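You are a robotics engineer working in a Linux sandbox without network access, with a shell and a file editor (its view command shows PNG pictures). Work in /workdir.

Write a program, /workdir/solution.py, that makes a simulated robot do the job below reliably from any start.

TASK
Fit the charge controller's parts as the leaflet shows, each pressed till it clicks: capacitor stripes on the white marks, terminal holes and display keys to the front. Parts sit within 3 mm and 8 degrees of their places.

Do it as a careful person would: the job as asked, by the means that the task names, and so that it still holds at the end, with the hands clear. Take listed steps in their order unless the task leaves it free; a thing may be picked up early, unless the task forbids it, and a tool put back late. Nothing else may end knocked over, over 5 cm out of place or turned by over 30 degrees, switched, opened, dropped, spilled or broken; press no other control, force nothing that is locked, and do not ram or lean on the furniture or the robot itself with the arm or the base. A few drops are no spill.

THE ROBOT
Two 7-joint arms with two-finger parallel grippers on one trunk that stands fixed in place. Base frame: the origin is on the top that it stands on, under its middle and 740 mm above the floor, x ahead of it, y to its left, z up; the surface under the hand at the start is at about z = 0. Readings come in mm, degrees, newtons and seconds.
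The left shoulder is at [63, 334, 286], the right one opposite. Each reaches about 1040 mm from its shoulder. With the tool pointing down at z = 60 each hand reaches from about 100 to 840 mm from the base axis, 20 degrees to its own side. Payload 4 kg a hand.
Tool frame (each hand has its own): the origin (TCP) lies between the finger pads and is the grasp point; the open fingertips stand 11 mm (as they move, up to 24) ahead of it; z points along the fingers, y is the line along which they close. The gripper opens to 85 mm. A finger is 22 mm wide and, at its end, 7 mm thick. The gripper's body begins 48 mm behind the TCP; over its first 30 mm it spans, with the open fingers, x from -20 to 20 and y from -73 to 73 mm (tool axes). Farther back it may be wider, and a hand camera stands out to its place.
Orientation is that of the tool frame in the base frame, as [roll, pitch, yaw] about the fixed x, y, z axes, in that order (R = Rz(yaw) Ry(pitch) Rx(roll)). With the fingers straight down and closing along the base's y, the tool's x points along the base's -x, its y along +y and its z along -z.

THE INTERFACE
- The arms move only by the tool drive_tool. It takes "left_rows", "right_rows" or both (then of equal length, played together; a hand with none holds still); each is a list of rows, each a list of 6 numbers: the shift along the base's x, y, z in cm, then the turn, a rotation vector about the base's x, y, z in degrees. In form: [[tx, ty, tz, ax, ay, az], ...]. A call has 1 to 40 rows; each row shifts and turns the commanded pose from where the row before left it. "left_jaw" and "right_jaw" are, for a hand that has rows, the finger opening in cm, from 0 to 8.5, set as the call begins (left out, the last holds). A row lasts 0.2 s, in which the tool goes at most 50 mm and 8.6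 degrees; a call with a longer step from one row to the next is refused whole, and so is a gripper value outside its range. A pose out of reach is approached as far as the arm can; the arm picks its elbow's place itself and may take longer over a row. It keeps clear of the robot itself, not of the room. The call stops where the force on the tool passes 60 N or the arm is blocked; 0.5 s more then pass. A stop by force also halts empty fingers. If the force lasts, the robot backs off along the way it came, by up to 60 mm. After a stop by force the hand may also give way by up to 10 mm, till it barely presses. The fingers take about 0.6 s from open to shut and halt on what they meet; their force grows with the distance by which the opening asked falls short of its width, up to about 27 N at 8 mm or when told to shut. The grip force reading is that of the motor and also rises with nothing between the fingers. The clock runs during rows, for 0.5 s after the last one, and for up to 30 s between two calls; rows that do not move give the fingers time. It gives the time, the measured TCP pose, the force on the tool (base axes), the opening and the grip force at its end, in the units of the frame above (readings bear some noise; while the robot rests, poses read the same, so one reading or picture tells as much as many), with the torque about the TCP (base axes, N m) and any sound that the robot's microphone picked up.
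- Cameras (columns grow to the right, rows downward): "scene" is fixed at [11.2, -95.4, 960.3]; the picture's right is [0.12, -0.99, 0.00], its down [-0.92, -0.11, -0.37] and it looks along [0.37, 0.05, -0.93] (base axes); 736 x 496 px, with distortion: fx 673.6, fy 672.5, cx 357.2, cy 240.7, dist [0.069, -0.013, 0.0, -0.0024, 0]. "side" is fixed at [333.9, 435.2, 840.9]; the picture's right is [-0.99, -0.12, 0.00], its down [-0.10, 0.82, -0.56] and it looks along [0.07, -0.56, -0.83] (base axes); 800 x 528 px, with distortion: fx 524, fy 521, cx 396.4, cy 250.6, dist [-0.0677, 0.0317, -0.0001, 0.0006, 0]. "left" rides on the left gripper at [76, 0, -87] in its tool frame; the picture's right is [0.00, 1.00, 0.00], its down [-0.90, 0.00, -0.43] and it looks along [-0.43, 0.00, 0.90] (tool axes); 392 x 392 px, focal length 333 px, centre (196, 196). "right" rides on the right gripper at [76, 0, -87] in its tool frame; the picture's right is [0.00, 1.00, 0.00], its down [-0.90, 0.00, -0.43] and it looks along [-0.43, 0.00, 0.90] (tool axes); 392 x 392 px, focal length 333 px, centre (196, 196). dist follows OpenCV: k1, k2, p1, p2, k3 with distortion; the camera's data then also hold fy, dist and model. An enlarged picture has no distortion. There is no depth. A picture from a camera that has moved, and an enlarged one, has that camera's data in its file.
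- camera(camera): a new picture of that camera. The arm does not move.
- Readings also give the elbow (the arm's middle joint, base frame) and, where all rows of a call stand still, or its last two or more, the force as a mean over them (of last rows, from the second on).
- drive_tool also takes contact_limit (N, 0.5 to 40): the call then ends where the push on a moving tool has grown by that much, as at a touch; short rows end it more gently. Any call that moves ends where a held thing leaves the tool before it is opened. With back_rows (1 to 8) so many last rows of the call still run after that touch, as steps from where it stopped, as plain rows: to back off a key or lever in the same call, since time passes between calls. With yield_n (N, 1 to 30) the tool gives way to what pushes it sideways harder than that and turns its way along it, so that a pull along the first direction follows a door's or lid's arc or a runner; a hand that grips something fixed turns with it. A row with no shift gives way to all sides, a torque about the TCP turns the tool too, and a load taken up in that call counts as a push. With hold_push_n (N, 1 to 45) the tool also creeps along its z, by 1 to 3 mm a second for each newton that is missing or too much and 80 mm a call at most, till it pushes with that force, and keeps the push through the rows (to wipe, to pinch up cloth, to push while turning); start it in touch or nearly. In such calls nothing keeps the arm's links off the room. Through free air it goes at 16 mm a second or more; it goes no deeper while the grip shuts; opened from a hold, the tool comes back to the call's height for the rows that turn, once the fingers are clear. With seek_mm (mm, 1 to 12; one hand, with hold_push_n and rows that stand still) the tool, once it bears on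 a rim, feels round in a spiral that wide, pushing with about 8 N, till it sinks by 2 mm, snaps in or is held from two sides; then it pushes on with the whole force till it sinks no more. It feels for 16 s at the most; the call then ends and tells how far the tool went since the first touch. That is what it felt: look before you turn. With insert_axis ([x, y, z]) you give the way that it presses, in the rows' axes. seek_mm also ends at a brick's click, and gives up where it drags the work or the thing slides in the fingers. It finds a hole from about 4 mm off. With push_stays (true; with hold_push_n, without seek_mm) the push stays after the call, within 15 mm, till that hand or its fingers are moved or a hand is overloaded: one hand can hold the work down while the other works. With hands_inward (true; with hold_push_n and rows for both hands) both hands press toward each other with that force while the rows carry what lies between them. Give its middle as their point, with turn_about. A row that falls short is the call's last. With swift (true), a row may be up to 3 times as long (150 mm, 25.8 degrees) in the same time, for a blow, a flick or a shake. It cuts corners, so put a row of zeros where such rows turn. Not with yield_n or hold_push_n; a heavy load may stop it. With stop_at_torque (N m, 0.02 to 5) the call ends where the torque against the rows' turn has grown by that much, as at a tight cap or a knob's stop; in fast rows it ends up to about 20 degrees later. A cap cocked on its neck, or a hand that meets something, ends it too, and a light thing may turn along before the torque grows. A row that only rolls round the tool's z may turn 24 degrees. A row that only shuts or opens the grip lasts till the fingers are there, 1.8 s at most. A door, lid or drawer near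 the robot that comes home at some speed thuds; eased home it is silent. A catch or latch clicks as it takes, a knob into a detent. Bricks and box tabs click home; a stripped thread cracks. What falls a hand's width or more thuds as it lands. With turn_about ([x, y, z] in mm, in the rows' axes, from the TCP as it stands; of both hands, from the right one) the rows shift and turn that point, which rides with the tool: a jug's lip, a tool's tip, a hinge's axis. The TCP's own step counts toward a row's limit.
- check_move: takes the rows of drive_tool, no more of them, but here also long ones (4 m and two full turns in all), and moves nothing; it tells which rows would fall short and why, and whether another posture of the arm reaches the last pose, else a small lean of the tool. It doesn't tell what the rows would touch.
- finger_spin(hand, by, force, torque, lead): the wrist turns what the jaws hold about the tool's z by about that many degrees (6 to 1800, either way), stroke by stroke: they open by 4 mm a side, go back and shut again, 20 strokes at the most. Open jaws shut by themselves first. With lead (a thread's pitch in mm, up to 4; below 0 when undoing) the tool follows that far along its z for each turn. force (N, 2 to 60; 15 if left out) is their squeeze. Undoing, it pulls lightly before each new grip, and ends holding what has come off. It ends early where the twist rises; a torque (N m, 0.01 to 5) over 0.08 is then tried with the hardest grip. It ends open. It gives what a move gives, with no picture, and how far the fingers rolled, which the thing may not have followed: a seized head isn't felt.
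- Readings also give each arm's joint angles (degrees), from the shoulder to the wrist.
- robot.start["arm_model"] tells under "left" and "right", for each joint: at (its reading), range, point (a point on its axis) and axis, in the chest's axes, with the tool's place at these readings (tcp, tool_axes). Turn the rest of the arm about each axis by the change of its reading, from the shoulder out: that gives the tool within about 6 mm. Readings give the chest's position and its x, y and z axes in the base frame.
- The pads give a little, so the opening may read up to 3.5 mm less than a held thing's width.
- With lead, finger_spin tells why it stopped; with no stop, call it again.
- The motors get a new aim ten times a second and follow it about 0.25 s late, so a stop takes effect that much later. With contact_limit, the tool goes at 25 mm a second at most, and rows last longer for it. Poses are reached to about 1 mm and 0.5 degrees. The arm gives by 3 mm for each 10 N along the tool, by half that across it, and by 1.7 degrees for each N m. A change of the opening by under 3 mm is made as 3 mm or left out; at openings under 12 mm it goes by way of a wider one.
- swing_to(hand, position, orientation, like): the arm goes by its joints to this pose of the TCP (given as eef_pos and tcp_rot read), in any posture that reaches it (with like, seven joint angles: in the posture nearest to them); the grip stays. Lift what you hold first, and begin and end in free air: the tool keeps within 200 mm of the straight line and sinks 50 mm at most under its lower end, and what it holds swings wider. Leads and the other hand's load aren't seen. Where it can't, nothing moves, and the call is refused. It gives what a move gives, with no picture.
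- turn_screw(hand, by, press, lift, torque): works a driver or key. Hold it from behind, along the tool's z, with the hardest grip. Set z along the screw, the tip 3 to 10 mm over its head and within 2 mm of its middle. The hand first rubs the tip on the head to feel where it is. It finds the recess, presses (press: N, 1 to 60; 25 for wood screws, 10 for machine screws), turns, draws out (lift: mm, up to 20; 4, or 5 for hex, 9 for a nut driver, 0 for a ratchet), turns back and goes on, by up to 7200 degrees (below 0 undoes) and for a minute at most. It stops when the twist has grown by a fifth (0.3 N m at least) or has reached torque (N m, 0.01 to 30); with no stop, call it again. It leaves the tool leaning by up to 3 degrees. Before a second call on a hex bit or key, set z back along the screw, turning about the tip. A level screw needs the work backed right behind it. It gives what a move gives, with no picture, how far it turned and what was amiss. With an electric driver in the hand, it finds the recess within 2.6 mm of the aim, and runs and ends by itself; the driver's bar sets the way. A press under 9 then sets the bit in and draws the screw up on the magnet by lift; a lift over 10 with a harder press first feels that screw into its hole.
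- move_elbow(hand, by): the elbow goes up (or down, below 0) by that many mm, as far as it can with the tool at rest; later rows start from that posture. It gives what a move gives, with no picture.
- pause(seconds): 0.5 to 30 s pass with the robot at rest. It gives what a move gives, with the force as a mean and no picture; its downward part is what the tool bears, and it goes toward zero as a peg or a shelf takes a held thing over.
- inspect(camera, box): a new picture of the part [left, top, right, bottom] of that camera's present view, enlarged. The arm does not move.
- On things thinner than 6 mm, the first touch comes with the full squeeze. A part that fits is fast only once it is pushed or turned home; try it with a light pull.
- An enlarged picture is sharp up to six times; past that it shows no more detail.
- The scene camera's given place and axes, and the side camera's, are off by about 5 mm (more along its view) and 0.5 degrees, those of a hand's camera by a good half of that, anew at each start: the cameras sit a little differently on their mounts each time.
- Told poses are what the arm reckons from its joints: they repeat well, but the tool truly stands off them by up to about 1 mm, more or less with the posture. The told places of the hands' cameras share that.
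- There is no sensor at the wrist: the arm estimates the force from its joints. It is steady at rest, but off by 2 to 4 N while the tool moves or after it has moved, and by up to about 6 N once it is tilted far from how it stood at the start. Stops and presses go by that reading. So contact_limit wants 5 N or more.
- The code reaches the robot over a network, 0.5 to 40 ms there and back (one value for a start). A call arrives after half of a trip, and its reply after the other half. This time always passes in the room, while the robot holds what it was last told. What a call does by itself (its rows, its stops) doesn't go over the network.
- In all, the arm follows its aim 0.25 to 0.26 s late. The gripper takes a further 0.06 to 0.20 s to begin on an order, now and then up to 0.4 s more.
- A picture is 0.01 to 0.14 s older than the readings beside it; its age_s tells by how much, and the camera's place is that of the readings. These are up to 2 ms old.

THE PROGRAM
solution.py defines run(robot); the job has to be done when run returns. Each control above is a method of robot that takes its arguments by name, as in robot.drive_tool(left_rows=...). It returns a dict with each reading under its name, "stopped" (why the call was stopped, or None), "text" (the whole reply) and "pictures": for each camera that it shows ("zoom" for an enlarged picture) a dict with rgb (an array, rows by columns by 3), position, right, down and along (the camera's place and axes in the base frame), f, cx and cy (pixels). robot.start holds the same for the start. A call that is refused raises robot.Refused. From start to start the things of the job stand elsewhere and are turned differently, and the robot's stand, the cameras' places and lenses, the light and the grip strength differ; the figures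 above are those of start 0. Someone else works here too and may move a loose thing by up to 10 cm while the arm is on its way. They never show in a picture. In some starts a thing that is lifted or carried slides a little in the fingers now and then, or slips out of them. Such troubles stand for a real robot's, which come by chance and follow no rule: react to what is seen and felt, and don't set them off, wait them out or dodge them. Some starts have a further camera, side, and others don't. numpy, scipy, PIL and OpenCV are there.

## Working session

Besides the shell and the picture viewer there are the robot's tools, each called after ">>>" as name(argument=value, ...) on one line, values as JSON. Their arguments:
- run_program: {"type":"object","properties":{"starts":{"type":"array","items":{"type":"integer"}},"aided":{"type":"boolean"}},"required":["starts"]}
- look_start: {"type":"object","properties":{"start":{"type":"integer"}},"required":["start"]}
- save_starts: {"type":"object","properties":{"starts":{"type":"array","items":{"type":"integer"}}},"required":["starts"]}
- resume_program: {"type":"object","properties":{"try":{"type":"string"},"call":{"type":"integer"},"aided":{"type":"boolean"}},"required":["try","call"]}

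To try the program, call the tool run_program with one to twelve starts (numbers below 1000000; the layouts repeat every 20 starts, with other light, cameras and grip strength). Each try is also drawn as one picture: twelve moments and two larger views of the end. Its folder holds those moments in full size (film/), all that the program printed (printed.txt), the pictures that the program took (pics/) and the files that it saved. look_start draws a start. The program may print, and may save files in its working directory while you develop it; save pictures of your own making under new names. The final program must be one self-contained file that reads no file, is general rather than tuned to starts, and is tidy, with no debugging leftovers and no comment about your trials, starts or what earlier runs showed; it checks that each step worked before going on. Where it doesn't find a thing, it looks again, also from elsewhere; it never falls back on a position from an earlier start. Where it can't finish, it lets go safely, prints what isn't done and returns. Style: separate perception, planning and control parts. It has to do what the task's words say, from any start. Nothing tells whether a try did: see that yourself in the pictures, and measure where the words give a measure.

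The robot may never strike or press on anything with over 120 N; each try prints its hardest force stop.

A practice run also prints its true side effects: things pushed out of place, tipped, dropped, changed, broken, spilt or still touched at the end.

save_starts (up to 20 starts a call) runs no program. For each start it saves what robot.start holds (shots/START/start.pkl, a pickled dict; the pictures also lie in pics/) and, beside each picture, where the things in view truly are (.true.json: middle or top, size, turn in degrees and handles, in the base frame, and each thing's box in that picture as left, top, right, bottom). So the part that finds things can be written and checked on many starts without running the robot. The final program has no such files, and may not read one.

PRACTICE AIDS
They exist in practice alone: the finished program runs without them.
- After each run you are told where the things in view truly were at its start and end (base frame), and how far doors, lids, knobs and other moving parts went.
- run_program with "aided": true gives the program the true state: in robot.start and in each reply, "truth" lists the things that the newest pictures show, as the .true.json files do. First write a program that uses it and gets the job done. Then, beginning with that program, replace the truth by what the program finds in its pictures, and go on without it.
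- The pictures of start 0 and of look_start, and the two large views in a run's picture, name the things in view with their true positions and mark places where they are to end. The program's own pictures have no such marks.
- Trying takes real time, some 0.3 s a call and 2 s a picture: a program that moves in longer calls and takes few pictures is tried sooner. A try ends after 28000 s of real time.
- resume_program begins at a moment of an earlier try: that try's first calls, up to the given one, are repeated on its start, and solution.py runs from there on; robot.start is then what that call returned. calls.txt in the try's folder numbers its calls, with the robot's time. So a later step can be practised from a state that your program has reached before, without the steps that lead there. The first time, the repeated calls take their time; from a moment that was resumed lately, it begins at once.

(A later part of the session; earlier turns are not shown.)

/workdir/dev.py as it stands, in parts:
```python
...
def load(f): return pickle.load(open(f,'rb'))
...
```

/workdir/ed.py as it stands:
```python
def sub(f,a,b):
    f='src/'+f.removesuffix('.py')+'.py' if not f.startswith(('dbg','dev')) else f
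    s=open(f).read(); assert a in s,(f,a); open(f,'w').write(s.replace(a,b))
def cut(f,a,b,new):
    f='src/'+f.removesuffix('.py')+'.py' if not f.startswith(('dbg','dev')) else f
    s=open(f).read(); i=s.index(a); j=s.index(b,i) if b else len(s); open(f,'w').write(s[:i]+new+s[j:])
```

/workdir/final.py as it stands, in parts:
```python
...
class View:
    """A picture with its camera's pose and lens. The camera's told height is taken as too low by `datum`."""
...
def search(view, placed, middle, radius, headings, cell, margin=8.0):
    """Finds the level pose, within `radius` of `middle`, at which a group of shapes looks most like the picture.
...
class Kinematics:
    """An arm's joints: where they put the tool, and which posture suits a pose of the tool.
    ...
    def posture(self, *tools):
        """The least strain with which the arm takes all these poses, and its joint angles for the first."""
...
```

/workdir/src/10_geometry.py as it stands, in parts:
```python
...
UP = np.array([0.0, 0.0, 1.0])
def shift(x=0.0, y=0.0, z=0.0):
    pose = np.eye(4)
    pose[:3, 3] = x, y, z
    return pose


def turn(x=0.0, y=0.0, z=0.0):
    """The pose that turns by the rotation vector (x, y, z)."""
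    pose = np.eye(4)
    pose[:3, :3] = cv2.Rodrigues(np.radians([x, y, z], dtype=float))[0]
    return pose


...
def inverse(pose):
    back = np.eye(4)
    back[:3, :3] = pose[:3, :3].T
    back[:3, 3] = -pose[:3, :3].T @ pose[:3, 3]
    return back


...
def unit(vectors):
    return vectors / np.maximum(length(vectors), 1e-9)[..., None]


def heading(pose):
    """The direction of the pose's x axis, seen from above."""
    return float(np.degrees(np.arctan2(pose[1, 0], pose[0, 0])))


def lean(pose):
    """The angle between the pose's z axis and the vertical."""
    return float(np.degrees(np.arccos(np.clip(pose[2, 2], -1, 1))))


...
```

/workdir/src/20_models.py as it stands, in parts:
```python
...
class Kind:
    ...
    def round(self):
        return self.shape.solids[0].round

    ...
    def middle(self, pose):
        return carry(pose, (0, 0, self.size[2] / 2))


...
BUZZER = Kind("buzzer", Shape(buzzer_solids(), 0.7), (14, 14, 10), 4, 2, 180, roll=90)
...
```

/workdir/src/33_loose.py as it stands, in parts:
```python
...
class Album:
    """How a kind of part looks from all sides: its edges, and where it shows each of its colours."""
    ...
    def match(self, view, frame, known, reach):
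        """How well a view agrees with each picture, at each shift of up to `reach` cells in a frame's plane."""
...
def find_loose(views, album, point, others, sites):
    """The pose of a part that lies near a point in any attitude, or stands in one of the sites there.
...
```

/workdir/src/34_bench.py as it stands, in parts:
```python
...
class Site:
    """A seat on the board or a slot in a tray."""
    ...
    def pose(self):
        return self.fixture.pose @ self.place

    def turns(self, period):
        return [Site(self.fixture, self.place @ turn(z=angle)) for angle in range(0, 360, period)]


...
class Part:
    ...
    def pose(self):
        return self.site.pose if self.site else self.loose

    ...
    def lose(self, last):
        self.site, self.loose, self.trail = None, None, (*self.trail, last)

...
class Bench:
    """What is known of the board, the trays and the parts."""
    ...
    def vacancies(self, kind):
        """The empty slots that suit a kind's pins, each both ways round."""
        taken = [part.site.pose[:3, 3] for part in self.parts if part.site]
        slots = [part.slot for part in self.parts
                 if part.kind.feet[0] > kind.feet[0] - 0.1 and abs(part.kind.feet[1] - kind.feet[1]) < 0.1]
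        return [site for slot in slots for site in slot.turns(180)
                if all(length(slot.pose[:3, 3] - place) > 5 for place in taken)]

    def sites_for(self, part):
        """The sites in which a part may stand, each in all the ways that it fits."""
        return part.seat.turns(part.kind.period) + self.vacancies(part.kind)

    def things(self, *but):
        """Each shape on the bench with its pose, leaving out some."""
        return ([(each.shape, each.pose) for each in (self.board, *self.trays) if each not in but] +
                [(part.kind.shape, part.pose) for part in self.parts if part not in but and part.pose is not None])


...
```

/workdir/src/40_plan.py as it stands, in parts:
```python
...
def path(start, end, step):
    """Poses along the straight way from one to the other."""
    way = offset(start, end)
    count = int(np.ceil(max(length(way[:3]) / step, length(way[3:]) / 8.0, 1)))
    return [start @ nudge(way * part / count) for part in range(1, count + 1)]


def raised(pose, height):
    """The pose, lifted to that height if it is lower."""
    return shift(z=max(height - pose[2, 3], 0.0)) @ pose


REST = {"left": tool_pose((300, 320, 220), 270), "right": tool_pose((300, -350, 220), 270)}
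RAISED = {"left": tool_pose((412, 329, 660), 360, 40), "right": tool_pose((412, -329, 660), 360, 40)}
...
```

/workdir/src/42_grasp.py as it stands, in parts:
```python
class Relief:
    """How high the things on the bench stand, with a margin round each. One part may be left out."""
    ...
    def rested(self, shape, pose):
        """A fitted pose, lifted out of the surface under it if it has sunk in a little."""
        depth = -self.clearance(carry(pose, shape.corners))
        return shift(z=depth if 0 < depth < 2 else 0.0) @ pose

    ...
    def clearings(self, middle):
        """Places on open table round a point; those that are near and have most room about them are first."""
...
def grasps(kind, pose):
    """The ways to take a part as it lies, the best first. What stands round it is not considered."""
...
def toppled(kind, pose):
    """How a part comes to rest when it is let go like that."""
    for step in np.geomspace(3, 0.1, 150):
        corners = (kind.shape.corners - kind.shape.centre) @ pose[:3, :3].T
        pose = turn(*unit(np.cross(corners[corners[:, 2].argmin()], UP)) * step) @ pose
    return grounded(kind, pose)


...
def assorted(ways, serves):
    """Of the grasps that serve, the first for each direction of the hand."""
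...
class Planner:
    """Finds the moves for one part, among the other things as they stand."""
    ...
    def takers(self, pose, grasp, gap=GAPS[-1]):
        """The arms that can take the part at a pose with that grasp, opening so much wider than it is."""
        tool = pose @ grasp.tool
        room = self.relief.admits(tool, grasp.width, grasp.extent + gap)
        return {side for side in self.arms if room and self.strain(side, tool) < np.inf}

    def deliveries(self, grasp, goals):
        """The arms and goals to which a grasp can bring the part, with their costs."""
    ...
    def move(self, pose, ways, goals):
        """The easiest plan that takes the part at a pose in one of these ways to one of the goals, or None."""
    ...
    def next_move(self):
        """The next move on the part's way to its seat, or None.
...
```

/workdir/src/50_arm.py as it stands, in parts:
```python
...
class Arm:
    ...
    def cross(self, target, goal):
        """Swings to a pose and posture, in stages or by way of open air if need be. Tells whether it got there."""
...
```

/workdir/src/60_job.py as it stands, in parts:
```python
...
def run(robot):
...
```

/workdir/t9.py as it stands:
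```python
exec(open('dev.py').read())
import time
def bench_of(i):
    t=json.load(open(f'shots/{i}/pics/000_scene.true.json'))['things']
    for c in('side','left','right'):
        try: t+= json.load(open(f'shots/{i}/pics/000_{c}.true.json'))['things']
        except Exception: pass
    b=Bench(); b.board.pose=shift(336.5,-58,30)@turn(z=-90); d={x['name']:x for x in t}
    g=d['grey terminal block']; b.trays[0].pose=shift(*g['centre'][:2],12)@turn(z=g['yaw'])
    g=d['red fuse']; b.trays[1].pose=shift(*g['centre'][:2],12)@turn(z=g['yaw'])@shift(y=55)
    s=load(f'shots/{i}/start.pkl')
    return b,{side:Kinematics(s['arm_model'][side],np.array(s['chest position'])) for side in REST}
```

```bash
cd /workdir && for s in 121 130 127; do echo "#### $s"; awk '/===== buzzer/,/===== display/' runs/029_start$s/log.txt | awk '/^   #/{n=$1; next} {print n, $0}' | grep -E "plan|TROUBLE|INJECT|ROLL|loose|REFUSED|OUTSIDE|feeler" | awk '/feeler/{printf "f%s ", $3; next} {print ""; printf "%s", substr($0,1,110)}' | head -48; echo; done; grep -n -B1 -A8 "^BUZZER" src/20_models.py
```

```text
#### 121

 plan board right 5.00 5.00 13.97 25.88 [ 295.22 -119.07   29.92]
#180 INJECT buzzer [ 277.7  -205.77  124.84]
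#183 TROUBLE it slipped out of the fingers
#204 loose [ 276.99 -206.73    9.83] 4.63 -169.17 0.69 1.00 0.77 0.65 0.11
#204 plan board right 5.00 0.62 14.00 19.25 [ 295.68 -116.47   29.99]f0 f-10 f10 f0 f0 f0 f0 f0 f0 f0 
#293 TROUBLE the arm finds no way there
#327 loose [191.16 -55.72   8.  ] 36.24 -85.67 0.82 0.99 0.72 0.72 0.08
#329 plan right tray right 15.00 21.24 14.00 26.00 [ 267.8  -250.39   12.05]f0 f-10 f10 f-20 f20 f-30 f30 f-40 f40 f-50 f50 f-60 f60 f-70 f70 f-80 f80 f-90 f90 f0 
#500 plan board right 5.00 5.00 13.97 25.88 [ 295.76 -116.2    30.01]f0 
#### 130

#76 plan board right 0.00 0.09 13.98 26.00 [ 295.5  -118.46   30.15]
#86 INJECT buzzer [ 299.59 -145.44  124.6 ]
#89 TROUBLE it slipped out of the fingers
#110 loose [ 369.05 -240.04    7.  ] 88.97 -55.75 0.60 1.00 0.67 0.69 0.09
#114 plan None left 5.00 4.09 13.98 16.27 [388.44 243.56   6.87]
#155 loose [385.7  239.38   7.08] 89.93 -8.46 0.90 1.00 0.66 0.61 0.10
#155 plan None left 30.00 60.00 13.97 25.89 [421.14 238.4    4.  ]
#164 REFUSED [ 40.3  30.5  -0.2 114.1  30.7  56.7  36. ] [  54.3    57.12   17.95   84.45   23.41   86.89 -146
#192 loose [421.09 239.69   9.8 ] 0.95 104.84 0.93 0.98 0.76 0.55 0.09
#192 plan board left 0.00 0.56 13.99 26.13 [ 295.56 -118.05   30.  ]f0 f-10 f10 f0 f0 f0 f0 f0 f0 f0 
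#283 TROUBLE the arm finds no way there
#317 loose [187.17 -59.06   9.67] 0.92 138.46 0.94 0.96 0.79 0.60 0.09
#319 plan board right 0.00 0.35 13.98 26.15 [ 295.53 -118.51   30.01]f0 f-10 f10 f0 f0 f0 f0 f0 f0 f0 f0 f-10 
#428 plan board right 0.00 0.07 13.98 26.00 [ 294.87 -118.57   29.81]f0 
#### 127

#106 plan board right 0.00 0.01 13.98 26.00 [ 295.79 -116.62   29.85]
#116 INJECT buzzer [ 306.17 -221.13  125.05]
#119 TROUBLE it slipped out of the fingers
#141 loose [ 278.71 -203.8     4.97] 178.64 84.66 0.85 1.00 0.55 0.58 0.14
#141 plan None right 50.00 10.01 13.99 26.02 [ 488.94 -360.38   11.11]
#180 loose [ 488.14 -360.34    6.5 ] 90.88 8.71 0.72 1.00 0.61 0.62 0.13
#180 plan None right 25.00 25.15 13.99 25.97 [ 187.58 -261.55    6.87]
#216 loose [ 187.79 -256.49    6.94] 92.09 174.21 0.81 0.99 0.69 0.62 0.13
#216 plan None right 30.00 25.54 10.00 30.09 [ 187.46 -294.95    6.88]
#224 TROUBLE the fingers did not get hold of it
#245 loose [ 187.11 -255.75    6.18] 91.75 170.64 0.82 1.01 0.69 0.64 0.13
#245 plan None right 30.00 28.40 14.00 25.89 [ 187.39 -294.91    6.87]
#282 loose [ 188.32 -289.84    6.77] 90.17 170.56 0.74 1.00 0.63 0.60 0.16
#282 plan right tray right 65.00 25.17 13.98 25.93 [ 309.7  -261.49   12.  ]
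#291 REFUSED [ 28.   64.3 -51.3 117.7  33.8  95.5 145.3] [  0.67  27.64   0.   116.18 -13.79  59.53 -19.15]
#293 TROUBLE it slipped out of the fingers
#313 loose [ 168.48 -180.04    6.35] 91.25 -1.53 0.80 1.00 0.83 0.66 0.12
#317 plan None left 20.00 25.74 10.00 30.08 [186.83 278.77   6.87]
#333 TROUBLE it slipped out of the fingers
#353 loose [221.23 225.36   8.57] 36.94 -18.79 0.87 1.00 0.61 0.59 0.11
#353 plan None left 25.00 28.84 14.00 25.98 [189.78 -59.78   3.84]
#363 INJECT buzzer [192.58 -64.81 124.78]
#366 TROUBLE it slipped out of the fingers
#390 loose [198.03 -55.91   7.8 ] 90.49 102.24 0.73 1.00 0.66 0.66 0.11
#392 plan None right 30.00 29.99 13.98 25.93 [ 187.25 -294.84    6.87]
#430 loose [ 186.46 -288.76    7.24] 90.64 -4.25 0.82 1.00 0.64 0.59 0.16
#430 plan None right 30.00 31.34 10.00 30.10 [ 187.65 -261.68    6.87]
#465 loose [ 188.42 -256.85    6.4 ] 91.01 178.70 0.78 1.00 0.69 0.64 0.13
#465 plan None right 30.00 30.36 10.00 30.16 [ 186.2  -327.68    6.87]
#501 loose [ 188.69 -322.96    6.4 ] 90.18 -20.47 0.66 1.00 0.63 0.57 0.17
#501 plan None right 30.00 30.68 10.00 30.03 [ 186.27 -327.69    6.87]
#537 loose [ 190.74 -324.78    6.21] 90.25 154.22 0.71 1.00 0.61 0.56 0.17
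#537 plan None right 30.00 30.02 10.00 30.04 [ 187.19 -294.43    6.87]
#574 loose [ 188.84 -289.09    6.49] 91.06 -9.50 0.74 1.00 0.63 0.58 0.16
#574 plan None right 30.00 28.96 13.98 25.79 [ 187.22 -261.32    6.87]
#609 loose [ 188.11 -256.36    6.61] 92.42 173.21 0.67 0.99 0.70 0.63 0.13
#609 plan None right 30.00 27.73 14.00 25.81 [ 187.42 -261.62    6.88]
#644 loose [ 188.08 -256.77    6.05] 91.40 172.15 0.80 1.00 0.71 0.64 0.13
#644 plan None right 30.00 28.21 10.00 30.19 [ 187.33 -294.87    6.87]
#681 loose [ 188.72 -289.69    6.72] 91.85 172.78 0.71 0.99 0.63 0.59 0.16
#681 plan None right 25.00 25.02 10.00 30.25 [ 221.9  -294.72    6.87]
#716 loose [ 221.82 -289.47    6.69] 91.20 5.57 0.85 0.99 0.70 0.64 0.13
#716 plan None right 30.00 29.66 10.00 30.17 [ 187.4  -294.69    6.87]
#753 loose [ 189.75 -289.08    7.02] 92.18 174.46 0.68 0.99 0.66 0.58 0.16
#753 plan None right 30.00 27.82 14.00 25.83 [ 187.34 -261.55    6.87]
#788 loose [ 187.97 -257.36    6.3 ] 91.88 -3.95 0.83 1.00 0.72 0.64 0.13
#788 plan None right 25.00 29.49 10.00 30.27 [ 186.13 -327.61    6.87]

151-YELLOW_FUSE = Kind("yellow fuse", Shape(fuse_solids(YELLOW), 0.7), (19, 5, 13), 6, 2.5, 180, stiff=True)
152:BUZZER = Kind("buzzer", Shape(buzzer_solids(), 0.7), (14, 14, 10), 4, 2, 180, roll=90)
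153-DISPLAY = Kind("display module", Shape(display_solids()), (40, 19, 9), 6, 3.5, 360, stiff=True)
154-GREEN_BLOCK = Kind("green terminal block", Shape(terminal_solids(GREEN)), (20, 13, 14), 7, 3, 360)
155-GREY_BLOCK = Kind("grey terminal block", Shape(terminal_solids(GREY)), (20, 13, 14), 7, 3, 360)
156-BLUE_BLOCK = Kind("blue terminal block", Shape(terminal_solids(BLUE)), (20, 13, 14), 7, 3, 360)
157-KNOB = Kind("menu knob", Shape(knob_solids(), 0.7), (17, 17, 15), 9, 3, 180)
158-RELAY = Kind("relay", Shape(relay_solids()), (29, 12.7, 22), 4, 5, 360)
159-CHOKE = Kind("ring choke", Shape(choke_solids()), (26, 9, 29), 4, 6, 180)
160-HEAT_SINK = Kind("heat sink", Shape(heat_sink_solids(), 1.5), (24, 18, 26), 16, 11, 180)
```

```bash
cd /workdir && cat show.py | head -60; ls -t *.py | head -20; grep -n -A3 "#29[0-9] " runs/029_start121/log.txt | cut -c1-170 | head -24
```

```text
import cv2,glob,sys,numpy as np
run=sys.argv[1]; L=[]
for n in sys.argv[2:]:
    f=glob.glob(f'runs/{run}/pics/{int(n):03d}_*.png')[0]; im=cv2.resize(cv2.imread(f),(392,392)); cv2.putText(im,n,(4,22),0,.8,(0,255,255),2); L.append(im)
n=4; L+=[0*L[0]]*(-len(L)%n); cv2.imwrite('pics/a.png',np.vstack([np.hstack(L[i:i+n]) for i in range(0,len(L),n)]))
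solution.py
ends.py
keep_028.py
e8.py
keep_026.py
show.py
o1.py
sheet.py
unused.py
final.py
e7.py
build.py
e6.py
e5.py
r8.py
lf.py
inj3.py
e4.py
r7.py
r6.py
430:   #290 575.3 r [294.2, -109.7, 60.0] [-179.7, 0.7, 90.7] F[1.1, -0.2, 0.3] op 13.7/34.0 E-207.1   {'head pan, tilt': [-12.1, 64.6]}
431:   #291 576.5 r [294.3, -109.6, 58.0] [-179.7, 0.8, 90.7] F[1.1, -1.2, 0.7] op 13.7/33.9 E-204.8 {'contact_limit': 6} stopped in row 4 (right hand): the force on the 
432-touch [-1.52 -0.36  4.74 -0.24  0.02  0.02]
433:   #292 577.9 r [294.3, -109.4, 58.0] [-179.7, 0.9, 90.7] F[-0.5, -1.9, 11.0] op 13.7/33.7 E-204.0 {'hold_push_n': 10}  {'head pan, tilt': [-12.1, 64.6]}
434-rim 10 4.75
435:   #293 582.0 r [294.4, -109.3, 57.9] [-179.7, 0.9, 90.7] F[-0.5, -2.2, 11.2] op 13.7/33.6 E-204.0 {'hold_push_n': 11}  {'head pan, tilt': [-12.1, 64.6]}
436-rim 11 4.65
437-TROUBLE the arm finds no way there
438:   #294 583.6 r [294.4, -109.0, 121.7] [-179.8, 0.9, 90.6] F[0.2, -0.2, -0.8] op 13.7/34.2 E-247.8   {'head pan, tilt': [-12.1, 64.6]}
439:   #295 586.7 r [190.3, -53.5, 125.3] [180.0, 0.7, 61.0] F[2.6, -0.2, 0.2] op 13.7/34.1 E-222.9 SWING to [190.4 -53.5 125.2] like [ 65.  18.   0. 126.  -0.  37.  -4.]
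440:   #296 590.9 r [191.0, -53.8, 42.6] [180.0, 0.7, 61.0] F[1.8, 0.3, 0.6] op 13.7/33.6 E-145.1 {'contact_limit': 15}  {'head pan, tilt': [-12.1, 64.6]}
441:   #297 593.3 r [190.8, -53.8, 28.0] [180.0, 0.7, 61.0] F[1.0, 0.1, 0.7] op 13.7/34.0 E-130.1 {'contact_limit': 5} stopped in row 9 (right hand): the force on the too
442-laid 0.78
443:   #298 594.7 r [190.8, -53.8, 28.0] [-180.0, 0.7, 60.6] F[0.4, 0.1, 0.2] op 18.8/0.0 E-130.1 {'right_jaw': 1.8699999999999999}  {'head pan, tilt': [-12.1, 64.6]}
444:   #299 595.8 r [190.9, -53.5, 53.3] [-180.0, 0.7, 60.6] F[0.2, 0.1, -0.4] op 18.8/0.1 E-155.9   {'head pan, tilt': [-12.1, 64.6]}
445-   #300 597.6 r [190.1, -53.1, 53.0] [-180.0, 0.7, 60.6] F[0.7, -0.5, -0.1] op 85.1/0.1 E-155.0 {'right_jaw': 8.5}  {'head pan, tilt': [-12.1, 64.6]}
446-   #301 599.1 r [190.1, -53.4, 125.3] [-180.0, 0.6, 60.6] F[1.9, -0.3, 0.2] op 85.1/0.0 E-224.1   {'head pan, tilt': [-12.1, 64.6]}
447-   #302 602.1 r [244.5, -198.5, 172.9] [179.4, 0.0, -15.0] F[0.6, -0.4, -0.5] op 85.1/0.1 E-328.9 SWING to [ 244.6 -198.9  172.8] like [ 37.   2.  -0. 134.   1.  45. 
```

```bash
cd /workdir && cat e8.py | head -50; cat mock.py | head -70; ls runs/029_start121 | head -8; ls shots | head -30 | tr '\n' ' '
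```

```text
from ed import *
sub('60_job','''        part.lose(part.kind.middle(goal))
        arm.release()
''','''        part.lose(part.kind.middle(goal))
        arm.release()
        if Relief(self.bench).admits(arm.pose, arm.opening, 85):
            arm.set_jaw(85)
''')
sub('60_job','''"""Lays the held part down on the table. It may roll or tip, so it is to be sought there."""''',
'''"""Lays the held part down on the table, and opens wide in case it has lodged between the knuckles.

        It may roll or tip, so it is to be sought there.
        """''')
sub('42_grasp','''        routes = (([way for way in ways if way.firm], seats),
                  ([way for way in ways if way.true and not part.site], slots),
                  ([way for way in ways if way.true], seats))
''','''        firm, true = [way for way in ways if way.firm], [way for way in ways if way.true]
        routes = (firm, seats[:1]), (firm, seats[1:]), (true, [] if part.site else slots), (true, seats)
''')
sub('42_grasp','''                plan = self.move(part.pose, choice, [site.pose for site in sites])
''','''                plan = sites and self.move(part.pose, choice, [site.pose for site in sites])
''')
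sub('42_grasp','''        A part that lies badly goes by way of a slot, or is first laid down
        elsewhere. Two easy moves are better than a hard one.
''','''        A part that fits both ways round goes in as the leaflet shows it, if
        it can. One that lies badly goes by way of a slot, or is first laid
        down elsewhere. Two easy moves are better than a hard one.
''')
import os,sys
exec(open('/workdir/t9.py').read())
def painted_board():
    out=[]
    for s in BOARD.solids:
        if not s.stroke: out.append(s); continue
        x,y,z=s.pose[:3,3]; a,b=s.half[:2]
        if s.round and a>3: out+=[spot(x,y,.0,2*a+.7,WHITE),spot(x,y,.03,2*a-.7,LACQUER)]
        elif not s.round: out+=[patch(x+i*a,y,0,.7,2*b,WHITE) for i in(1,-1)]+[patch(x,y+i*b,0,2*a,.7,WHITE) for i in(1,-1)]
    return Shape(out)
PB=painted_board()
def _put(s,pose): s.site,s.loose=None,pose
Part.put=_put
class Mock:
    class Refused(Exception): pass
    def __init__(s,i,drop=None,done=0):
        s.start=load(f'/workdir/shots/{i}/start.pkl'); s.b,s.K=bench_of(i) if os.chdir('/workdir') is None else 0
        s.T={k:View(s.start['pictures'][k]).tool for k in REST}; s.bias={k:s.T[k][:3,3]-s.start[k+'_eef_pos'] for k in REST}
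        s.q={k:np.array(s.start[k+'_joint angles']) for k in REST}; s.op={k:85. for k in REST}; s.hold={}; s.t=0; s.drop=drop or {}; s.heard=None
    def reply(s,stopped=None):
        for k,(p,h) in s.hold.items(): p.put(s.T[k]@h)
        r=dict(stopped=stopped,clock=s.t,text='',pictures={},heard=s.heard); s.heard=None; s.t+=1
        for k in REST: r.update({k+'_eef_pos':np.round(s.T[k][:3,3]-s.bias[k],1).tolist(),k+'_tcp_rot':np.round(Rotation.from_matrix(s.T[k][:3,:3]).as_euler('xyz',degrees=True),2).tolist(),k+'_opening':s.op[k],k+'_joint angles':s.q[k].tolist(),k+'_force':[0,0,0],k+'_gripper_force':0,k+'_elbow':[0,0,0]})
        return r
    def swing_to(s,hand,position,orientation,like):
        s.T[hand]=shift(*position+s.bias[hand]); s.T[hand][:3,:3]=Rotation.from_euler('xyz',orientation,degrees=True).as_matrix(); s.q[hand]=np.array(like)
        if hand in s.hold and s.hold[hand][0].kind.name in s.drop:
            p,_=s.hold.pop(hand); p.put(s.drop.pop(p.kind.name)); s.op[hand]=0.; return s.reply('left')
        return s.reply()
    def site(s,p,P):
        for st in [Site(s.b.board,shift(*pl)) for k,pl in LEAFLET if k is p.kind]+[p.slot]:
            o=min((offset(t,P) for t in [x.pose for x in st.turns(180)]),key=lambda o:length(o[3:])); t=P@inverse(nudge(o))
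            if length(o[:2])<1.2 and length(o[3:5])<5 and (abs(o[5])<10 or p.kind is KNOB) and o[2]<p.kind.lead: return Site(st.fixture,inverse(st.fixture.pose)@t),o[2]
        return None,0
    def drive_tool(s,**o):
        k='left' if 'left_rows' in o else 'right'; jaw=o.get(k+'_jaw')
        if jaw is not None:
            jaw*=10
            if k in s.hold and jaw>s.op[k]:
                p,h=s.hold.pop(k); P=s.T[k]@h; st,_=s.site(p,P)
                if st: p.site=st
                else:
                    Q=attitudes(p.kind,P)[0]; Q[:3,3]=P[:3,3]; Q[2,3]-=carry(Q,p.kind.shape.corners)[:,2].min(); p.put(Q); print('  mock: laid at',Q[:3,3],lean(Q),'from z',carry(P,p.kind.shape.corners)[:,2].min())
            if k not in s.hold:
                for p in s.b.parts:
                    c=carry(inverse(s.T[k])@p.pose,np.concatenate(p.kind.shape.hulls[:1] if p.kind is not DISPLAY else p.kind.shape.hulls[1:2]) if p.kind not in(CHOKE,HEAT_SINK) else p.kind.shape.corners[(18 if p.kind is CHOKE else 0):])
                    if c[:,0].min()<11 and c[:,0].max()>-11 and c[:,2].min()<24 and np.abs(c[:,1]).max()<s.op[k]/2+1 and jaw<np.ptp(c[:,1]) and not p.clicked:
                        s.hold[k]=p,squeezed(p.kind,inverse(s.T[k])@p.pose); jaw=min(p.kind.size,key=lambda w:abs(w-np.ptp(c[:,1]))); break
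                s.op[k]=float(jaw)
        for r in o[k+'_rows']:
            T=turn(*r[3:])@s.T[k]; T[:3,3]=s.T[k][:3,3]+np.array(r[:3])*10; s.T[k]=T
            if k in s.hold and o.get('contact_limit') and r[2]<0:
                p,h=s.hold[k]; st,z=s.site(p,T@h)
                if st and z<1: s.T[k]=shift(z=1-z)@T; return s.reply('touch')
                c=carry(T@h,p.kind.shape.corners); gap=Relief(s.b,p).clearance(c)
                if not st and gap<0 and (gap<-3 or c[:,2].min()<5): return s.reply('touch')
        if k in s.hold and o.get('hold_push_n',0)>17:
            p,h=s.hold[k]; st,z=s.site(p,s.T[k]@h)
            if st and st.fixture is s.b.board and z>.5: s.T[k]=shift(z=-z)@s.T[k]; s.heard='snap'; p.clicked=True
        elif o.get('hold_push_n',0)>17:
            for p in s.b.parts:
                if p.site and not p.fitted and p.site.fixture is s.b.board and length((p.pose[:3,3]-s.T[k][:3,3])[:2])<6: s.heard='snap'; p.clicked=True
        return s.reply()
    def camera(s,camera): return s.inspect(camera,None)
    def inspect(s,camera,box):
        p=dict(s.start['pictures'][camera]); h,w=p['rgb'].shape[:2]
        if camera in REST:
            C=s.T[camera]@CAMERA_MOUNT; p.update(position=C[:3,3],right=C[:3,0],down=C[:3,1],along=C[:3,2])
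        if box: z=w/(box[2]-box[0]); p.update(f=p['f']*z,cx=(p['cx']-box[0])*z,cy=(p['cy']-box[1])*z)
        v=View(p); th=[(PB if a is BOARD else a,b) for a,b in s.b.things()]+([(gripper_shape(s.op[camera]),s.T[camera])] if camera in REST else [])
calls.txt
film
film.png
log.txt
pics
printed.txt
solution.py
v003.pkl
0 1 10 11 12 13 14 15 16 17 18 19 2 3 4 5 6 7 8 9 
```

```bash
cd /workdir && export OMP_NUM_THREADS=1 OPENBLAS_NUM_THREADS=1 && cat > st.py <<'EOF'
import glob,pickle,time,os,sys
exec(''.join(open(f).read() for f in sorted(glob.glob('/workdir/src/*.py'))))
np.set_printoptions(precision=2,suppress=True,linewidth=200)
def note(*a): pass
def state(run,n):
    while not os.path.exists(f'/workdir/runs/{run}/v{n:03d}.pkl'): n+=1
    m=pickle.load(open(f'/workdir/runs/{run}/v{n:03d}.pkl','rb')); s=m['state']; b=Bench()
    b.board.pose=s['board']
    for t,p in zip(b.trays,s['trays']): t.pose=p
    for p,(site,loose,cl) in zip(b.parts,s['parts']):
        p.site=site and Site([b.board,*b.trays][site[0]],site[1]); p.loose=loose; p.clicked=cl
    b.ground.bare=np.unpackbits(s['bare'])[:b.ground.bare.size].reshape(b.ground.bare.shape).astype(b.ground.bare.dtype)
    st=pickle.load(open(f"/workdir/shots/{int(run.split('start')[1])%20}/start.pkl",'rb'))
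    K={k:Kinematics(st['arm_model'][k],np.array(st['chest position'])) for k in REST}
    return b,K,m
EOF
cat > q1.py <<'EOF'
exec(open('st.py').read())
b,K,m=state('029_start121',289)
p=[p for p in b.parts if p.kind is BUZZER][0]; held=m['held']
print(heading(p.slot.pose),p.slot.pose[:3,3],heading(p.seat.pose))
for s in p.slot.turns(180)+b.vacancies(BUZZER):
    tool=s.pose@inverse(held); print(s.pose[:3,3],heading(tool),lean(tool),[ (round(K[k].posture(tool)[0],1),round(K[k].posture(raised(tool,125),tool)[0],1)) for k in K])
EOF
python q1.py; grep -n "def heading" -A3 src/10_geometry.py
```

```text
-116.09620055219003 [ 268.01 -250.48   12.07] -89.65403848879187
[ 268.01 -250.48   12.07] 64.23631129281566 179.21188985567903 [(np.float64(1.9), np.float64(1.9)), (inf, inf)]
[ 268.01 -250.48   12.07] -115.76405696608651 179.23178220796245 [(inf, inf), (inf, inf)]
[ 268.01 -250.48   12.07] 64.23631129281566 179.21188985567903 [(np.float64(1.9), np.float64(1.9)), (inf, inf)]
[ 268.01 -250.48   12.07] -115.76405696608651 179.23178220796245 [(inf, inf), (inf, inf)]
60:def heading(pose):
61-    """The direction of the pose's x axis, seen from above."""
62-    return float(np.degrees(np.arctan2(pose[1, 0], pose[0, 0])))
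63-
```

>>> save_starts(starts=[121,127,130])

```text
shots/121: start.pkl, pics/000_scene.true.json, pics/000_right.true.json, pics/000_left.true.json, pics/000_side.true.json
shots/127: start.pkl, pics/000_scene.true.json, pics/000_right.true.json, pics/000_left.true.json, pics/000_side.true.json
shots/130: start.pkl, pics/000_scene.true.json, pics/000_right.true.json, pics/000_left.true.json, pics/000_side.true.json
```

```bash
cd /workdir && grep -n -E "REFUSED|OUTSIDE" runs/029_start121/log.txt | head -5; grep -n -A6 "def sites" runs/029_start121/solution.py | tail -8; sed -n 1,12p runs/029_start121/printed.txt | cut -c1-200
```

```text
--
1761:    def sites(self, plan):
1762-        """A plan's site; and in case the buzzer has rolled, its slot, which has room to turn it till it goes in."""
1763-        slots = self.part.slot.turns(180) if self.kind is BUZZER and plan.site.fixture is self.bench.board else []
1764-        strains = [self.arms[plan.side].posture(slot.pose @ inverse(plan.grasp.held))[0] for slot in slots]
1765-        return [plan.site, slots[np.argmin(strains)]] if slots else [plan.site]
1766-
1767-    def riddance(self, side, tool, held, width):
inject yellow fuse [281. -61. 125.]
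yellow fuse: it slipped out of the fingers
inject buzzer [ 278. -206.  125.]
buzzer: it slipped out of the fingers
buzzer: the arm finds no way there
433 {'the right upper arm leant on something, up to 42 N': '', 'head pan, tilt': [-12.1, 64.6]}
434 {'the right upper arm leant on something, up to 7 N': '', 'head pan, tilt': [-12.1, 64.6]}
435 {'the right upper arm leant on something, up to 7 N': '', 'head pan, tilt': [-12.1, 64.6]}
445 {'the right upper arm leant on something, up to 43 N': '', 'head pan, tilt': [-12.1, 64.6]}
448 {'the right upper arm leant on something, up to 13 N': '', 'head pan, tilt': [-12.1, 64.6]}
449 {'the right upper arm leant on something, up to 60 N': '', 'head pan, tilt': [-12.1, 64.6]}
450 {'the right upper arm leant on something, up to 5 N': '', 'head pan, tilt': [-12.1, 64.6]}
```

```bash
cd /workdir && export OMP_NUM_THREADS=1 OPENBLAS_NUM_THREADS=1 && sed -i 's|st=pickle.load(open(f"/workdir/shots/{int(run.split(.start.)\[1\])%20}/start.pkl",.rb.))|n=int(run.split("start")[1]); n=n if os.path.exists(f"/workdir/shots/{n}") else n%20; st=pickle.load(open(f"/workdir/shots/{n}/start.pkl","rb"))|' st.py && grep -n "start.pkl" st.py && cat > q1.py <<'EOF'
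exec(open('st.py').read())
b,K,m=state('029_start121',207)
p=[p for p in b.parts if p.kind is BUZZER][0]
b,K,m0=state('029_start121',289); held=m0['held']
p=[p for p in b.parts if p.kind is BUZZER][0]
for s in p.slot.turns(180):
    tool=s.pose@inverse(held); print(s.pose[:3,3],heading(tool),lean(tool),tool[:3,3],[ (round(K[k].posture(tool)[0],1),round(K[k].posture(raised(tool,125),tool)[0],1)) for k in K])
print(m0['state']['arms']['left'][2][:3,3], REST['left'][:3,3], RAISED['left'][:3,3])
EOF
python q1.py; grep -n " l \[" runs/029_start121/log.txt | awk -F: '$1<437' | tail -3 | cut -c1-200
```

```text
13:    n=int(run.split("start")[1]); n=n if os.path.exists(f"/workdir/shots/{n}") else n%20; st=pickle.load(open(f"/workdir/shots/{n}/start.pkl","rb"))
[ 268.01 -250.48   12.07] 64.23631129281566 179.21188985567903 [ 271.63 -242.9    35.18] [(np.float64(1.9), np.float64(1.9)), (inf, inf)]
[ 268.01 -250.48   12.07] -115.76405696608651 179.23178220796245 [ 264.4  -258.06   35.18] [(inf, inf), (inf, inf)]
[299.93 319.6  219.95] [300. 320. 220.] [412. 329. 660.]
251:   #186 413.0 l [329.8, -53.5, 262.1] [179.9, -19.9, -44.9] F[-0.7, -0.6, -0.8] op 84.8/0.1 E261.2 SWING to [330.  -53.3 262.2] like [ 58.  12.   0. 105.   6.  43. -17.] got [ 56.  12.  -2. 105.  
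254:   #188 416.6 l [228.2, 206.3, 244.1] [-179.8, -20.0, -45.0] F[-0.9, 0.1, -0.6] op 84.8/0.1 E423.0 SWING to [228.5 206.3 244.2] like [ 30. -25.   0. 140.  -7.  46.  20.] got [ 29. -26.   1. 140.  
257:   #190 421.1 l [299.5, 318.6, 221.4] [179.8, -0.2, -89.8] F[-0.5, -1.0, -0.2] op 84.8/0.1 E338.1 SWING to [299.6 319.  221.5] like [  4.  -3.   0. 127.  -0.  56.  86.] got [  9.  -3.   6. 127.   
```

```bash
cd /workdir && export OMP_NUM_THREADS=1 OPENBLAS_NUM_THREADS=1 && cat > q1.py <<'EOF'
exec(open('st.py').read())
for run,n in(('029_start121',289),('029_start130',279)):
    b,K,m0=state(run,n); held=m0['held']
    p=[p for p in b.parts if p.kind is BUZZER][0]
    print(m0['state']['load'],m0['camera'])
    for s in p.slot.turns(180):
        for dx in (0,-4,4):
            tool=shift(x=dx)@s.pose@inverse(held); print(dx,round(heading(tool)),tool[:3,3],[ (round(float(K[k].posture(tool)[0]),1),round(float(K[k].posture(raised(tool,125),tool)[0]),1)) for k in K], list(K))
EOF
python q1.py
```

```text
{'left': None, 'right': 2} right
0 64 [ 271.63 -242.9    35.18] [(1.9, 1.9), (inf, inf)] ['left', 'right']
-4 64 [ 267.63 -242.9    35.18] [(1.9, 1.9), (inf, inf)] ['left', 'right']
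4 64 [ 275.63 -242.9    35.18] [(1.9, 1.9), (inf, inf)] ['left', 'right']
0 -116 [ 264.4  -258.06   35.18] [(inf, inf), (inf, inf)] ['left', 'right']
-4 -116 [ 260.4  -258.06   35.18] [(inf, inf), (inf, inf)] ['left', 'right']
4 -116 [ 268.4  -258.06   35.18] [(inf, inf), (inf, inf)] ['left', 'right']
{'left': None, 'right': None} left
0 -101 [ 317.34 -267.5    36.71] [(inf, inf), (1.0, 1.0)] ['left', 'right']
-4 -101 [ 313.34 -267.5    36.71] [(inf, inf), (1.0, 1.0)] ['left', 'right']
4 -101 [ 321.34 -267.5    36.71] [(inf, inf), (1.0, 1.0)] ['left', 'right']
0 79 [ 317.29 -267.52   36.71] [(inf, inf), (0.3, 0.3)] ['left', 'right']
-4 79 [ 313.29 -267.52   36.71] [(inf, inf), (0.3, 0.3)] ['left', 'right']
4 79 [ 321.29 -267.52   36.71] [(inf, inf), (0.3, 0.3)] ['left', 'right']
```

```bash
cd /workdir && export OMP_NUM_THREADS=1 OPENBLAS_NUM_THREADS=1 && nproc && sed -n 125,213p src/20_models.py | grep -v "^$" | sed -n 1,50p && cat > q2.py <<'EOF'
exec(open('st.py').read())
from multiprocessing import Pool
def trial(a):
    run,n,idx,seed=a
    rng=np.random.default_rng(seed); b,K,m=state(run,n); p=b.parts[idx]; kind=p.kind
    for i,q in enumerate(b.parts):
        q.site=q.seat if i<idx else q.slot; q.loose=None; q.clicked=i<idx
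    p.site=None; p.loose=None
    places=Relief(b).clearings(b.board.pose[:3,3]); place=places[rng.integers(len(places))]
    p.loose=shift(*place)@turn(z=rng.uniform(0,360))@toppled(kind,turn(x=88)@turn(z=rng.uniform(0,360))); p.trail=(place,)
    t=time.time(); out=[]
    for step in range(12):
        plan=Planner(b,p,K).next_move()
        if plan is None: out.append('none'); break
        if plan.site: out.append(plan.site.fixture.name[:5]+f'/{plan.side[0]}{plan.cost:.0f}'); break
        rest=toppled(kind,plan.goal); pose=shift(*kind.middle(plan.goal)*(1,1,0))@rest
        if lean(pose)>60 and kind.round:
            axis=unit(pose[:3,2]*(1,1,0)); d=rng.choice([-1,1])*rng.uniform(3,6); mid=kind.middle(pose)
            pose=shift(*np.cross(axis,UP)*d)@shift(*mid)@turn(z=rng.uniform(-8,8))@shift(*-mid)@pose@turn(z=np.degrees(d/7))
        p.lose(kind.middle(p.pose)); p.lose(kind.middle(plan.goal)); p.loose=pose
        if hasattr(p,'layings'): p.layings+=1
        out.append(f'L{lean(pose):.0f}')
    return f'{run[-3:]} {kind.name[:8]} {place[:2].round()} {" ".join(out)} {time.time()-t:.0f}s'
if __name__=='__main__':
    idx=int(sys.argv[1]); N=int(sys.argv[2])
    jobs=[(r,n,idx,s+100*j) for j,(r,n) in enumerate((('029_start127',400),('029_start121',289),('029_start130',279))) for s in range(N)]
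    with Pool(os.cpu_count()) as P:
        for r in P.imap(trial,jobs): print(r,flush=True)
EOF
timeout 550 python q2.py 2 5
```

```text
1
    lead: float
    tips: float
    period: float
    stiff: bool = False
    roll: float = 0.0
    @property
    def round(self):
        return self.shape.solids[0].round
    @property
    def entered(self):
        """Lower than this over its seat, it is in and not on the rim."""
        return min(self.lead - 1.2, 4.5)
    @property
    def feet(self):
        """The length and the width of what stands out under its body."""
        corners = self.shape.corners[self.shape.corners[:, 2] < -1]
        return np.ptp(corners[:, :2], axis=0) if len(corners) else np.zeros(2)
    def middle(self, pose):
        return carry(pose, (0, 0, self.size[2] / 2))
RED_FUSE = Kind("red fuse", Shape(fuse_solids(RED), 0.7), (19, 5, 13), 6, 2.5, 180, stiff=True)
YELLOW_FUSE = Kind("yellow fuse", Shape(fuse_solids(YELLOW), 0.7), (19, 5, 13), 6, 2.5, 180, stiff=True)
BUZZER = Kind("buzzer", Shape(buzzer_solids(), 0.7), (14, 14, 10), 4, 2, 180, roll=90)
DISPLAY = Kind("display module", Shape(display_solids()), (40, 19, 9), 6, 3.5, 360, stiff=True)
GREEN_BLOCK = Kind("green terminal block", Shape(terminal_solids(GREEN)), (20, 13, 14), 7, 3, 360)
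GREY_BLOCK = Kind("grey terminal block", Shape(terminal_solids(GREY)), (20, 13, 14), 7, 3, 360)
BLUE_BLOCK = Kind("blue terminal block", Shape(terminal_solids(BLUE)), (20, 13, 14), 7, 3, 360)
KNOB = Kind("menu knob", Shape(knob_solids(), 0.7), (17, 17, 15), 9, 3, 180)
RELAY = Kind("relay", Shape(relay_solids()), (29, 12.7, 22), 4, 5, 360)
CHOKE = Kind("ring choke", Shape(choke_solids()), (26, 9, 29), 4, 6, 180)
HEAT_SINK = Kind("heat sink", Shape(heat_sink_solids(), 1.5), (24, 18, 26), 16, 11, 180)
CAPACITOR = Kind("capacitor", Shape(capacitor_solids()), (18, 18, 30), 4, 10, 360, roll=20)
# The leaflet's steps in their order: each part with its seat on the board.
LEAFLET = (
    (RED_FUSE, (6.8, -42, 10)), (YELLOW_FUSE, (35.7, -42, 10)),
    (BUZZER, (60, -42, 0)),
    (DISPLAY, (64.7, 0, 8)),
    (GREEN_BLOCK, (-79, -42, 10)), (GREY_BLOCK, (-52, -42, 10)), (BLUE_BLOCK, (-25, -42, 10)),
    (KNOB, (84, -42, 10.4)),
    (RELAY, (-71, 0, 0)), (RELAY, (-29, 0, 0)),
    (CHOKE, (13, 0, 0)),
    (HEAT_SINK, (27, 40, 0)), (HEAT_SINK, (69, 40, 0)),
    (CAPACITOR, (-77, 40, 0)), (CAPACITOR, (-46, 40, 0)), (CAPACITOR, (-15, 40, 0)),
)
# The kit's two trays: each part with its slot and the way it is packed.
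PACKING = (
    ((CAPACITOR, -50, 55, 0), (CAPACITOR, 0, 55, 180),
     (RELAY, -50, 0, 0), (GREY_BLOCK, 0, 0, 0), (RELAY, 50, 0, 180),
     (BLUE_BLOCK, -50, -55, 0), (YELLOW_FUSE, 0, -55, 0), (GREEN_BLOCK, 50, -55, 180)),
    ((CAPACITOR, -50, 55, 0), (HEAT_SINK, 0, 55, 0), (HEAT_SINK, 50, 55, 0),
     (CHOKE, -50, 0, 0), (DISPLAY, 50, 0, 0),
127 buzzer [455. 108.] L90 right/r58 21s
127 buzzer [ 188. -290.] L90 L0 board/r8 76s
127 buzzer [221. 207.] L33 right/r14 60s
127 buzzer [ 255. -224.] L90 right/r58 5s
127 buzzer [ 488. -157.] L90 L0 board/r6 34s
121 buzzer [ 187. -259.] L90 right/r57 6s
121 buzzer [454. 139.] L0 board/l7 22s
121 buzzer [387. 238.] L33 right/r15 83s
121 buzzer [220.   6.] L0 board/l7 24s
121 buzzer [220.  72.] L90 L0 board/l6 67s
130 buzzer [188. -93.] L90 right/r58 6s
130 buzzer [455. 238.] L33 right/r25 55s
130 buzzer [421. 205.] L0 board/l7 26s
130 buzzer [488. 238.] L90 right/r58 67s
130 buzzer [188.   6.] L90 right/r62 8s
```

```bash
cd /workdir && export OMP_NUM_THREADS=1 OPENBLAS_NUM_THREADS=1 && cat >> st.py <<'EOF'
def view_of(run,n):
    m=pickle.load(open(f'/workdir/runs/{run}/v{n:03d}.pkl','rb')); p=dict(m['picture']); p['rgb']=cv2.imdecode(np.frombuffer(p['rgb'],np.uint8),1)
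    return View(p,m['correction'])
def views_before(run,n,k=4):
    ns=[i for i in range(n,n-14,-1) if os.path.exists(f'/workdir/runs/{run}/v{i:03d}.pkl')][:k][::-1]
    return [view_of(run,i) for i in ns]
EOF
cat > q3.py <<'EOF'
exec(open('st.py').read())
run='029_start127'; out={}
import re
lines=open(f'runs/{run}/log.txt').read().split('\n'); L=[]
for l in lines:
    m=re.match(r'   #(\d+)',l)
    if m: n=int(m[1])
    if l.startswith('loose'): L.append((n,np.array(re.search(r'\[(.*?)\]',l)[1].split(),float),l))
al=Album(BUZZER)
for n,pt,l in L:
    if n not in(216,245,282,430,465,501,537,574): continue
    b,K,m=state(run,n); p=b.parts[2]
    credit,pose=find_loose(views_before(run,n),al,pt,b.things(),b.sites_for(p))
    pose=Relief(b).rested(BUZZER.shape,pose); out[n]=pose
    print(n,credit,BUZZER.middle(pose),'axis',pose[:3,2],'x',pose[:3,0],flush=True)
pickle.dump(out,open('poses127.pkl','wb'))
EOF
timeout 500 python q3.py; grep -n "def find_loose" -A42 src/33_loose.py
```

```text
216 1.1530925323379473 [ 187.79 -256.49    7.13] axis [ 0.11  0.99 -0.04] x [-0.99  0.1  -0.12]
245 1.1778676489620192 [ 187.12 -255.74    7.14] axis [ 0.16  0.99 -0.04] x [ 0.95 -0.15  0.27]
282 1.0578355340519303 [ 188.32 -289.84    6.98] axis [ 0.16  0.99 -0.  ] x [-0.98  0.16 -0.1 ]
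430 1.1393665928023715 [ 186.46 -288.76    7.24] axis [ 0.14  0.99 -0.01] x [-0.17  0.01 -0.98]
465 1.1332130336090775 [ 188.44 -256.85    6.99] axis [ 0.11  0.99 -0.02] x [-0.17  0.   -0.99]
501 0.977476944121715 [ 188.65 -322.96    6.93] axis [ 0.37  0.93 -0.  ] x [-0.22  0.08 -0.97]
537 1.0099069691620381 [ 190.74 -324.79    6.9 ] axis [ 0.44  0.9  -0.01] x [ 0.51 -0.24  0.83]
574 1.0524757253758716 [ 188.83 -289.09    6.99] axis [ 0.19  0.98 -0.02] x [-0.53  0.09 -0.84]
147:def find_loose(views, album, point, others, sites):
148-    """The pose of a part that lies near a point in any attitude, or stands in one of the sites there.
149-
150-    Gives first how credible that is, from 0 to about 1. The first view is the one from above.
151-    """
152-    kind, known, middle = album.kind, Scene(others), shift(z=album.kind.size[2] / 2)
153-
154-    def best(guesses):
155-        fits = [fit_pose(views, kind.shape, guess, (3, 3, 3, 8, 8, 8), others, (2.5, 1.5, 1.0, 0.5))
156-                for guess in guesses]
157-        return max(fits, key=lambda fit: fit.support + 0.5 * resemblance(views, kind.shape, fit.pose, others)[0] -
158-                   known.buries(kind.shape, fit.pose))
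159-
160-    def turned(pose, turns):
161-        return [pose @ middle @ each @ inverse(middle) for each in turns]
162-
163-    _, point = album.spot(views[0], unit(point - views[0].eye), known, 5)
164-    guesses = album.guesses(views, point, known)
165-    guesses += [site.pose for site in sites if length((site.pose[:3, 3] - point)[:2]) < 15]
166-    if not guesses:
167-        return 0.0, None
168-    fit = best(guesses)
169-    if fit.support < 0.7:
170-        fit = best(turned(fit.pose, [turn(*axis) for axis in np.r_[[(0, 0, 0)], np.eye(3), -np.eye(3)] * 10]))
171-    rolls = np.arange(0, kind.period, 30 if kind.round else 180)
172-    fit = best(turned(fit.pose, [turn(x=flip) @ turn(z=roll) for flip in (0, 180) for roll in rolls]))
173-    pattern, colouring, usual = resemblance(views, kind.shape, fit.pose, others)
174-    whole = sum(Outline(view, kind.shape, fit.pose, Scene([(kind.shape, fit.pose)])).expected.sum() for view in views)
175-    note("loose", kind.middle(fit.pose), lean(fit.pose), heading(fit.pose), fit.support, fit.extent / whole, pattern, colouring, usual)
176-    coloured = colouring > max(0.2, usual + 0.6 - fit.support * 1.1)
177-    alike = fit.extent > 0.5 * whole and pattern > (0.15 if coloured else 0.6)
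178-    sunk = carry(fit.pose, kind.shape.corners)[:, 2].min() < -3.5 or known.buries(kind.shape, fit.pose)
179-    credit = fit.support * min(fit.extent / max(whole, 1.0) + 0.2, 1.0) + 0.5 * pattern
180-    return (credit if alike and not sunk else 0.0), fit.pose
181-
```

```bash
cd /workdir && export OMP_NUM_THREADS=1 OPENBLAS_NUM_THREADS=1 && cat > q4.py <<'EOF'
exec(open('st.py').read())
run='029_start127'
for n,pose in pickle.load(open('poses127.pkl','rb')).items():
    b,K,m=state(run,n); p=b.parts[2]; row=[]
    snap=shift(*BUZZER.middle(pose)*(1,1,0))@toppled(BUZZER,pose)
    for P in(pose,snap):
        p.loose=P; ways=[w for w in grasps(BUZZER,P) if w.true]
        for lim in(12,60):
            pl=Planner(b,p,K); pl.limit=lim
            slots=[s.pose for s in b.vacancies(BUZZER)]
            plan=pl.move(P,ways,slots)
            nd=sum(any(pl.deliveries(w,slots)) for w in assorted(ways,lambda w:True)); nt=sum(bool(pl.takers(P,w)) and any(pl.deliveries(w,slots)) for w in ways)
            row.append((plan and (plan.side,round(plan.cost),round(180-lean(P@plan.grasp.tool))),nd,nt))
    print(n,round(lean(pose),1),round(lean(snap),1),row,flush=True)
EOF
timeout 500 python q4.py
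```

```text
216 92.1 89.9 [(None, 0, 0), (None, 0, 0), (('right', 58, 65), 0, 2), (('right', 58, 65), 0, 2)]
245 92.2 89.9 [(None, 0, 0), (None, 0, 0), (('right', 58, 65), 0, 2), (('right', 58, 65), 0, 2)]
282 90.2 90.0 [(('right', 58, 65), 0, 1), (('right', 58, 65), 0, 1), (('right', 58, 65), 0, 2), (('right', 58, 65), 0, 2)]
430 90.7 90.0 [(None, 0, 0), (None, 0, 0), (('right', 58, 65), 0, 2), (('right', 58, 65), 0, 2)]
465 91.0 90.0 [(None, 0, 0), (None, 0, 0), (('right', 58, 65), 0, 2), (('right', 58, 65), 0, 2)]
501 90.1 90.0 [(('right', 58, 65), 0, 2), (('right', 58, 65), 0, 2), (('right', 58, 65), 0, 2), (('right', 58, 65), 0, 2)]
537 90.3 90.0 [(None, 0, 0), (None, 0, 0), (None, 0, 0), (None, 0, 0)]
574 91.1 90.0 [(None, 0, 0), (None, 0, 0), (('right', 58, 65), 0, 2), (('right', 58, 65), 0, 2)]
```

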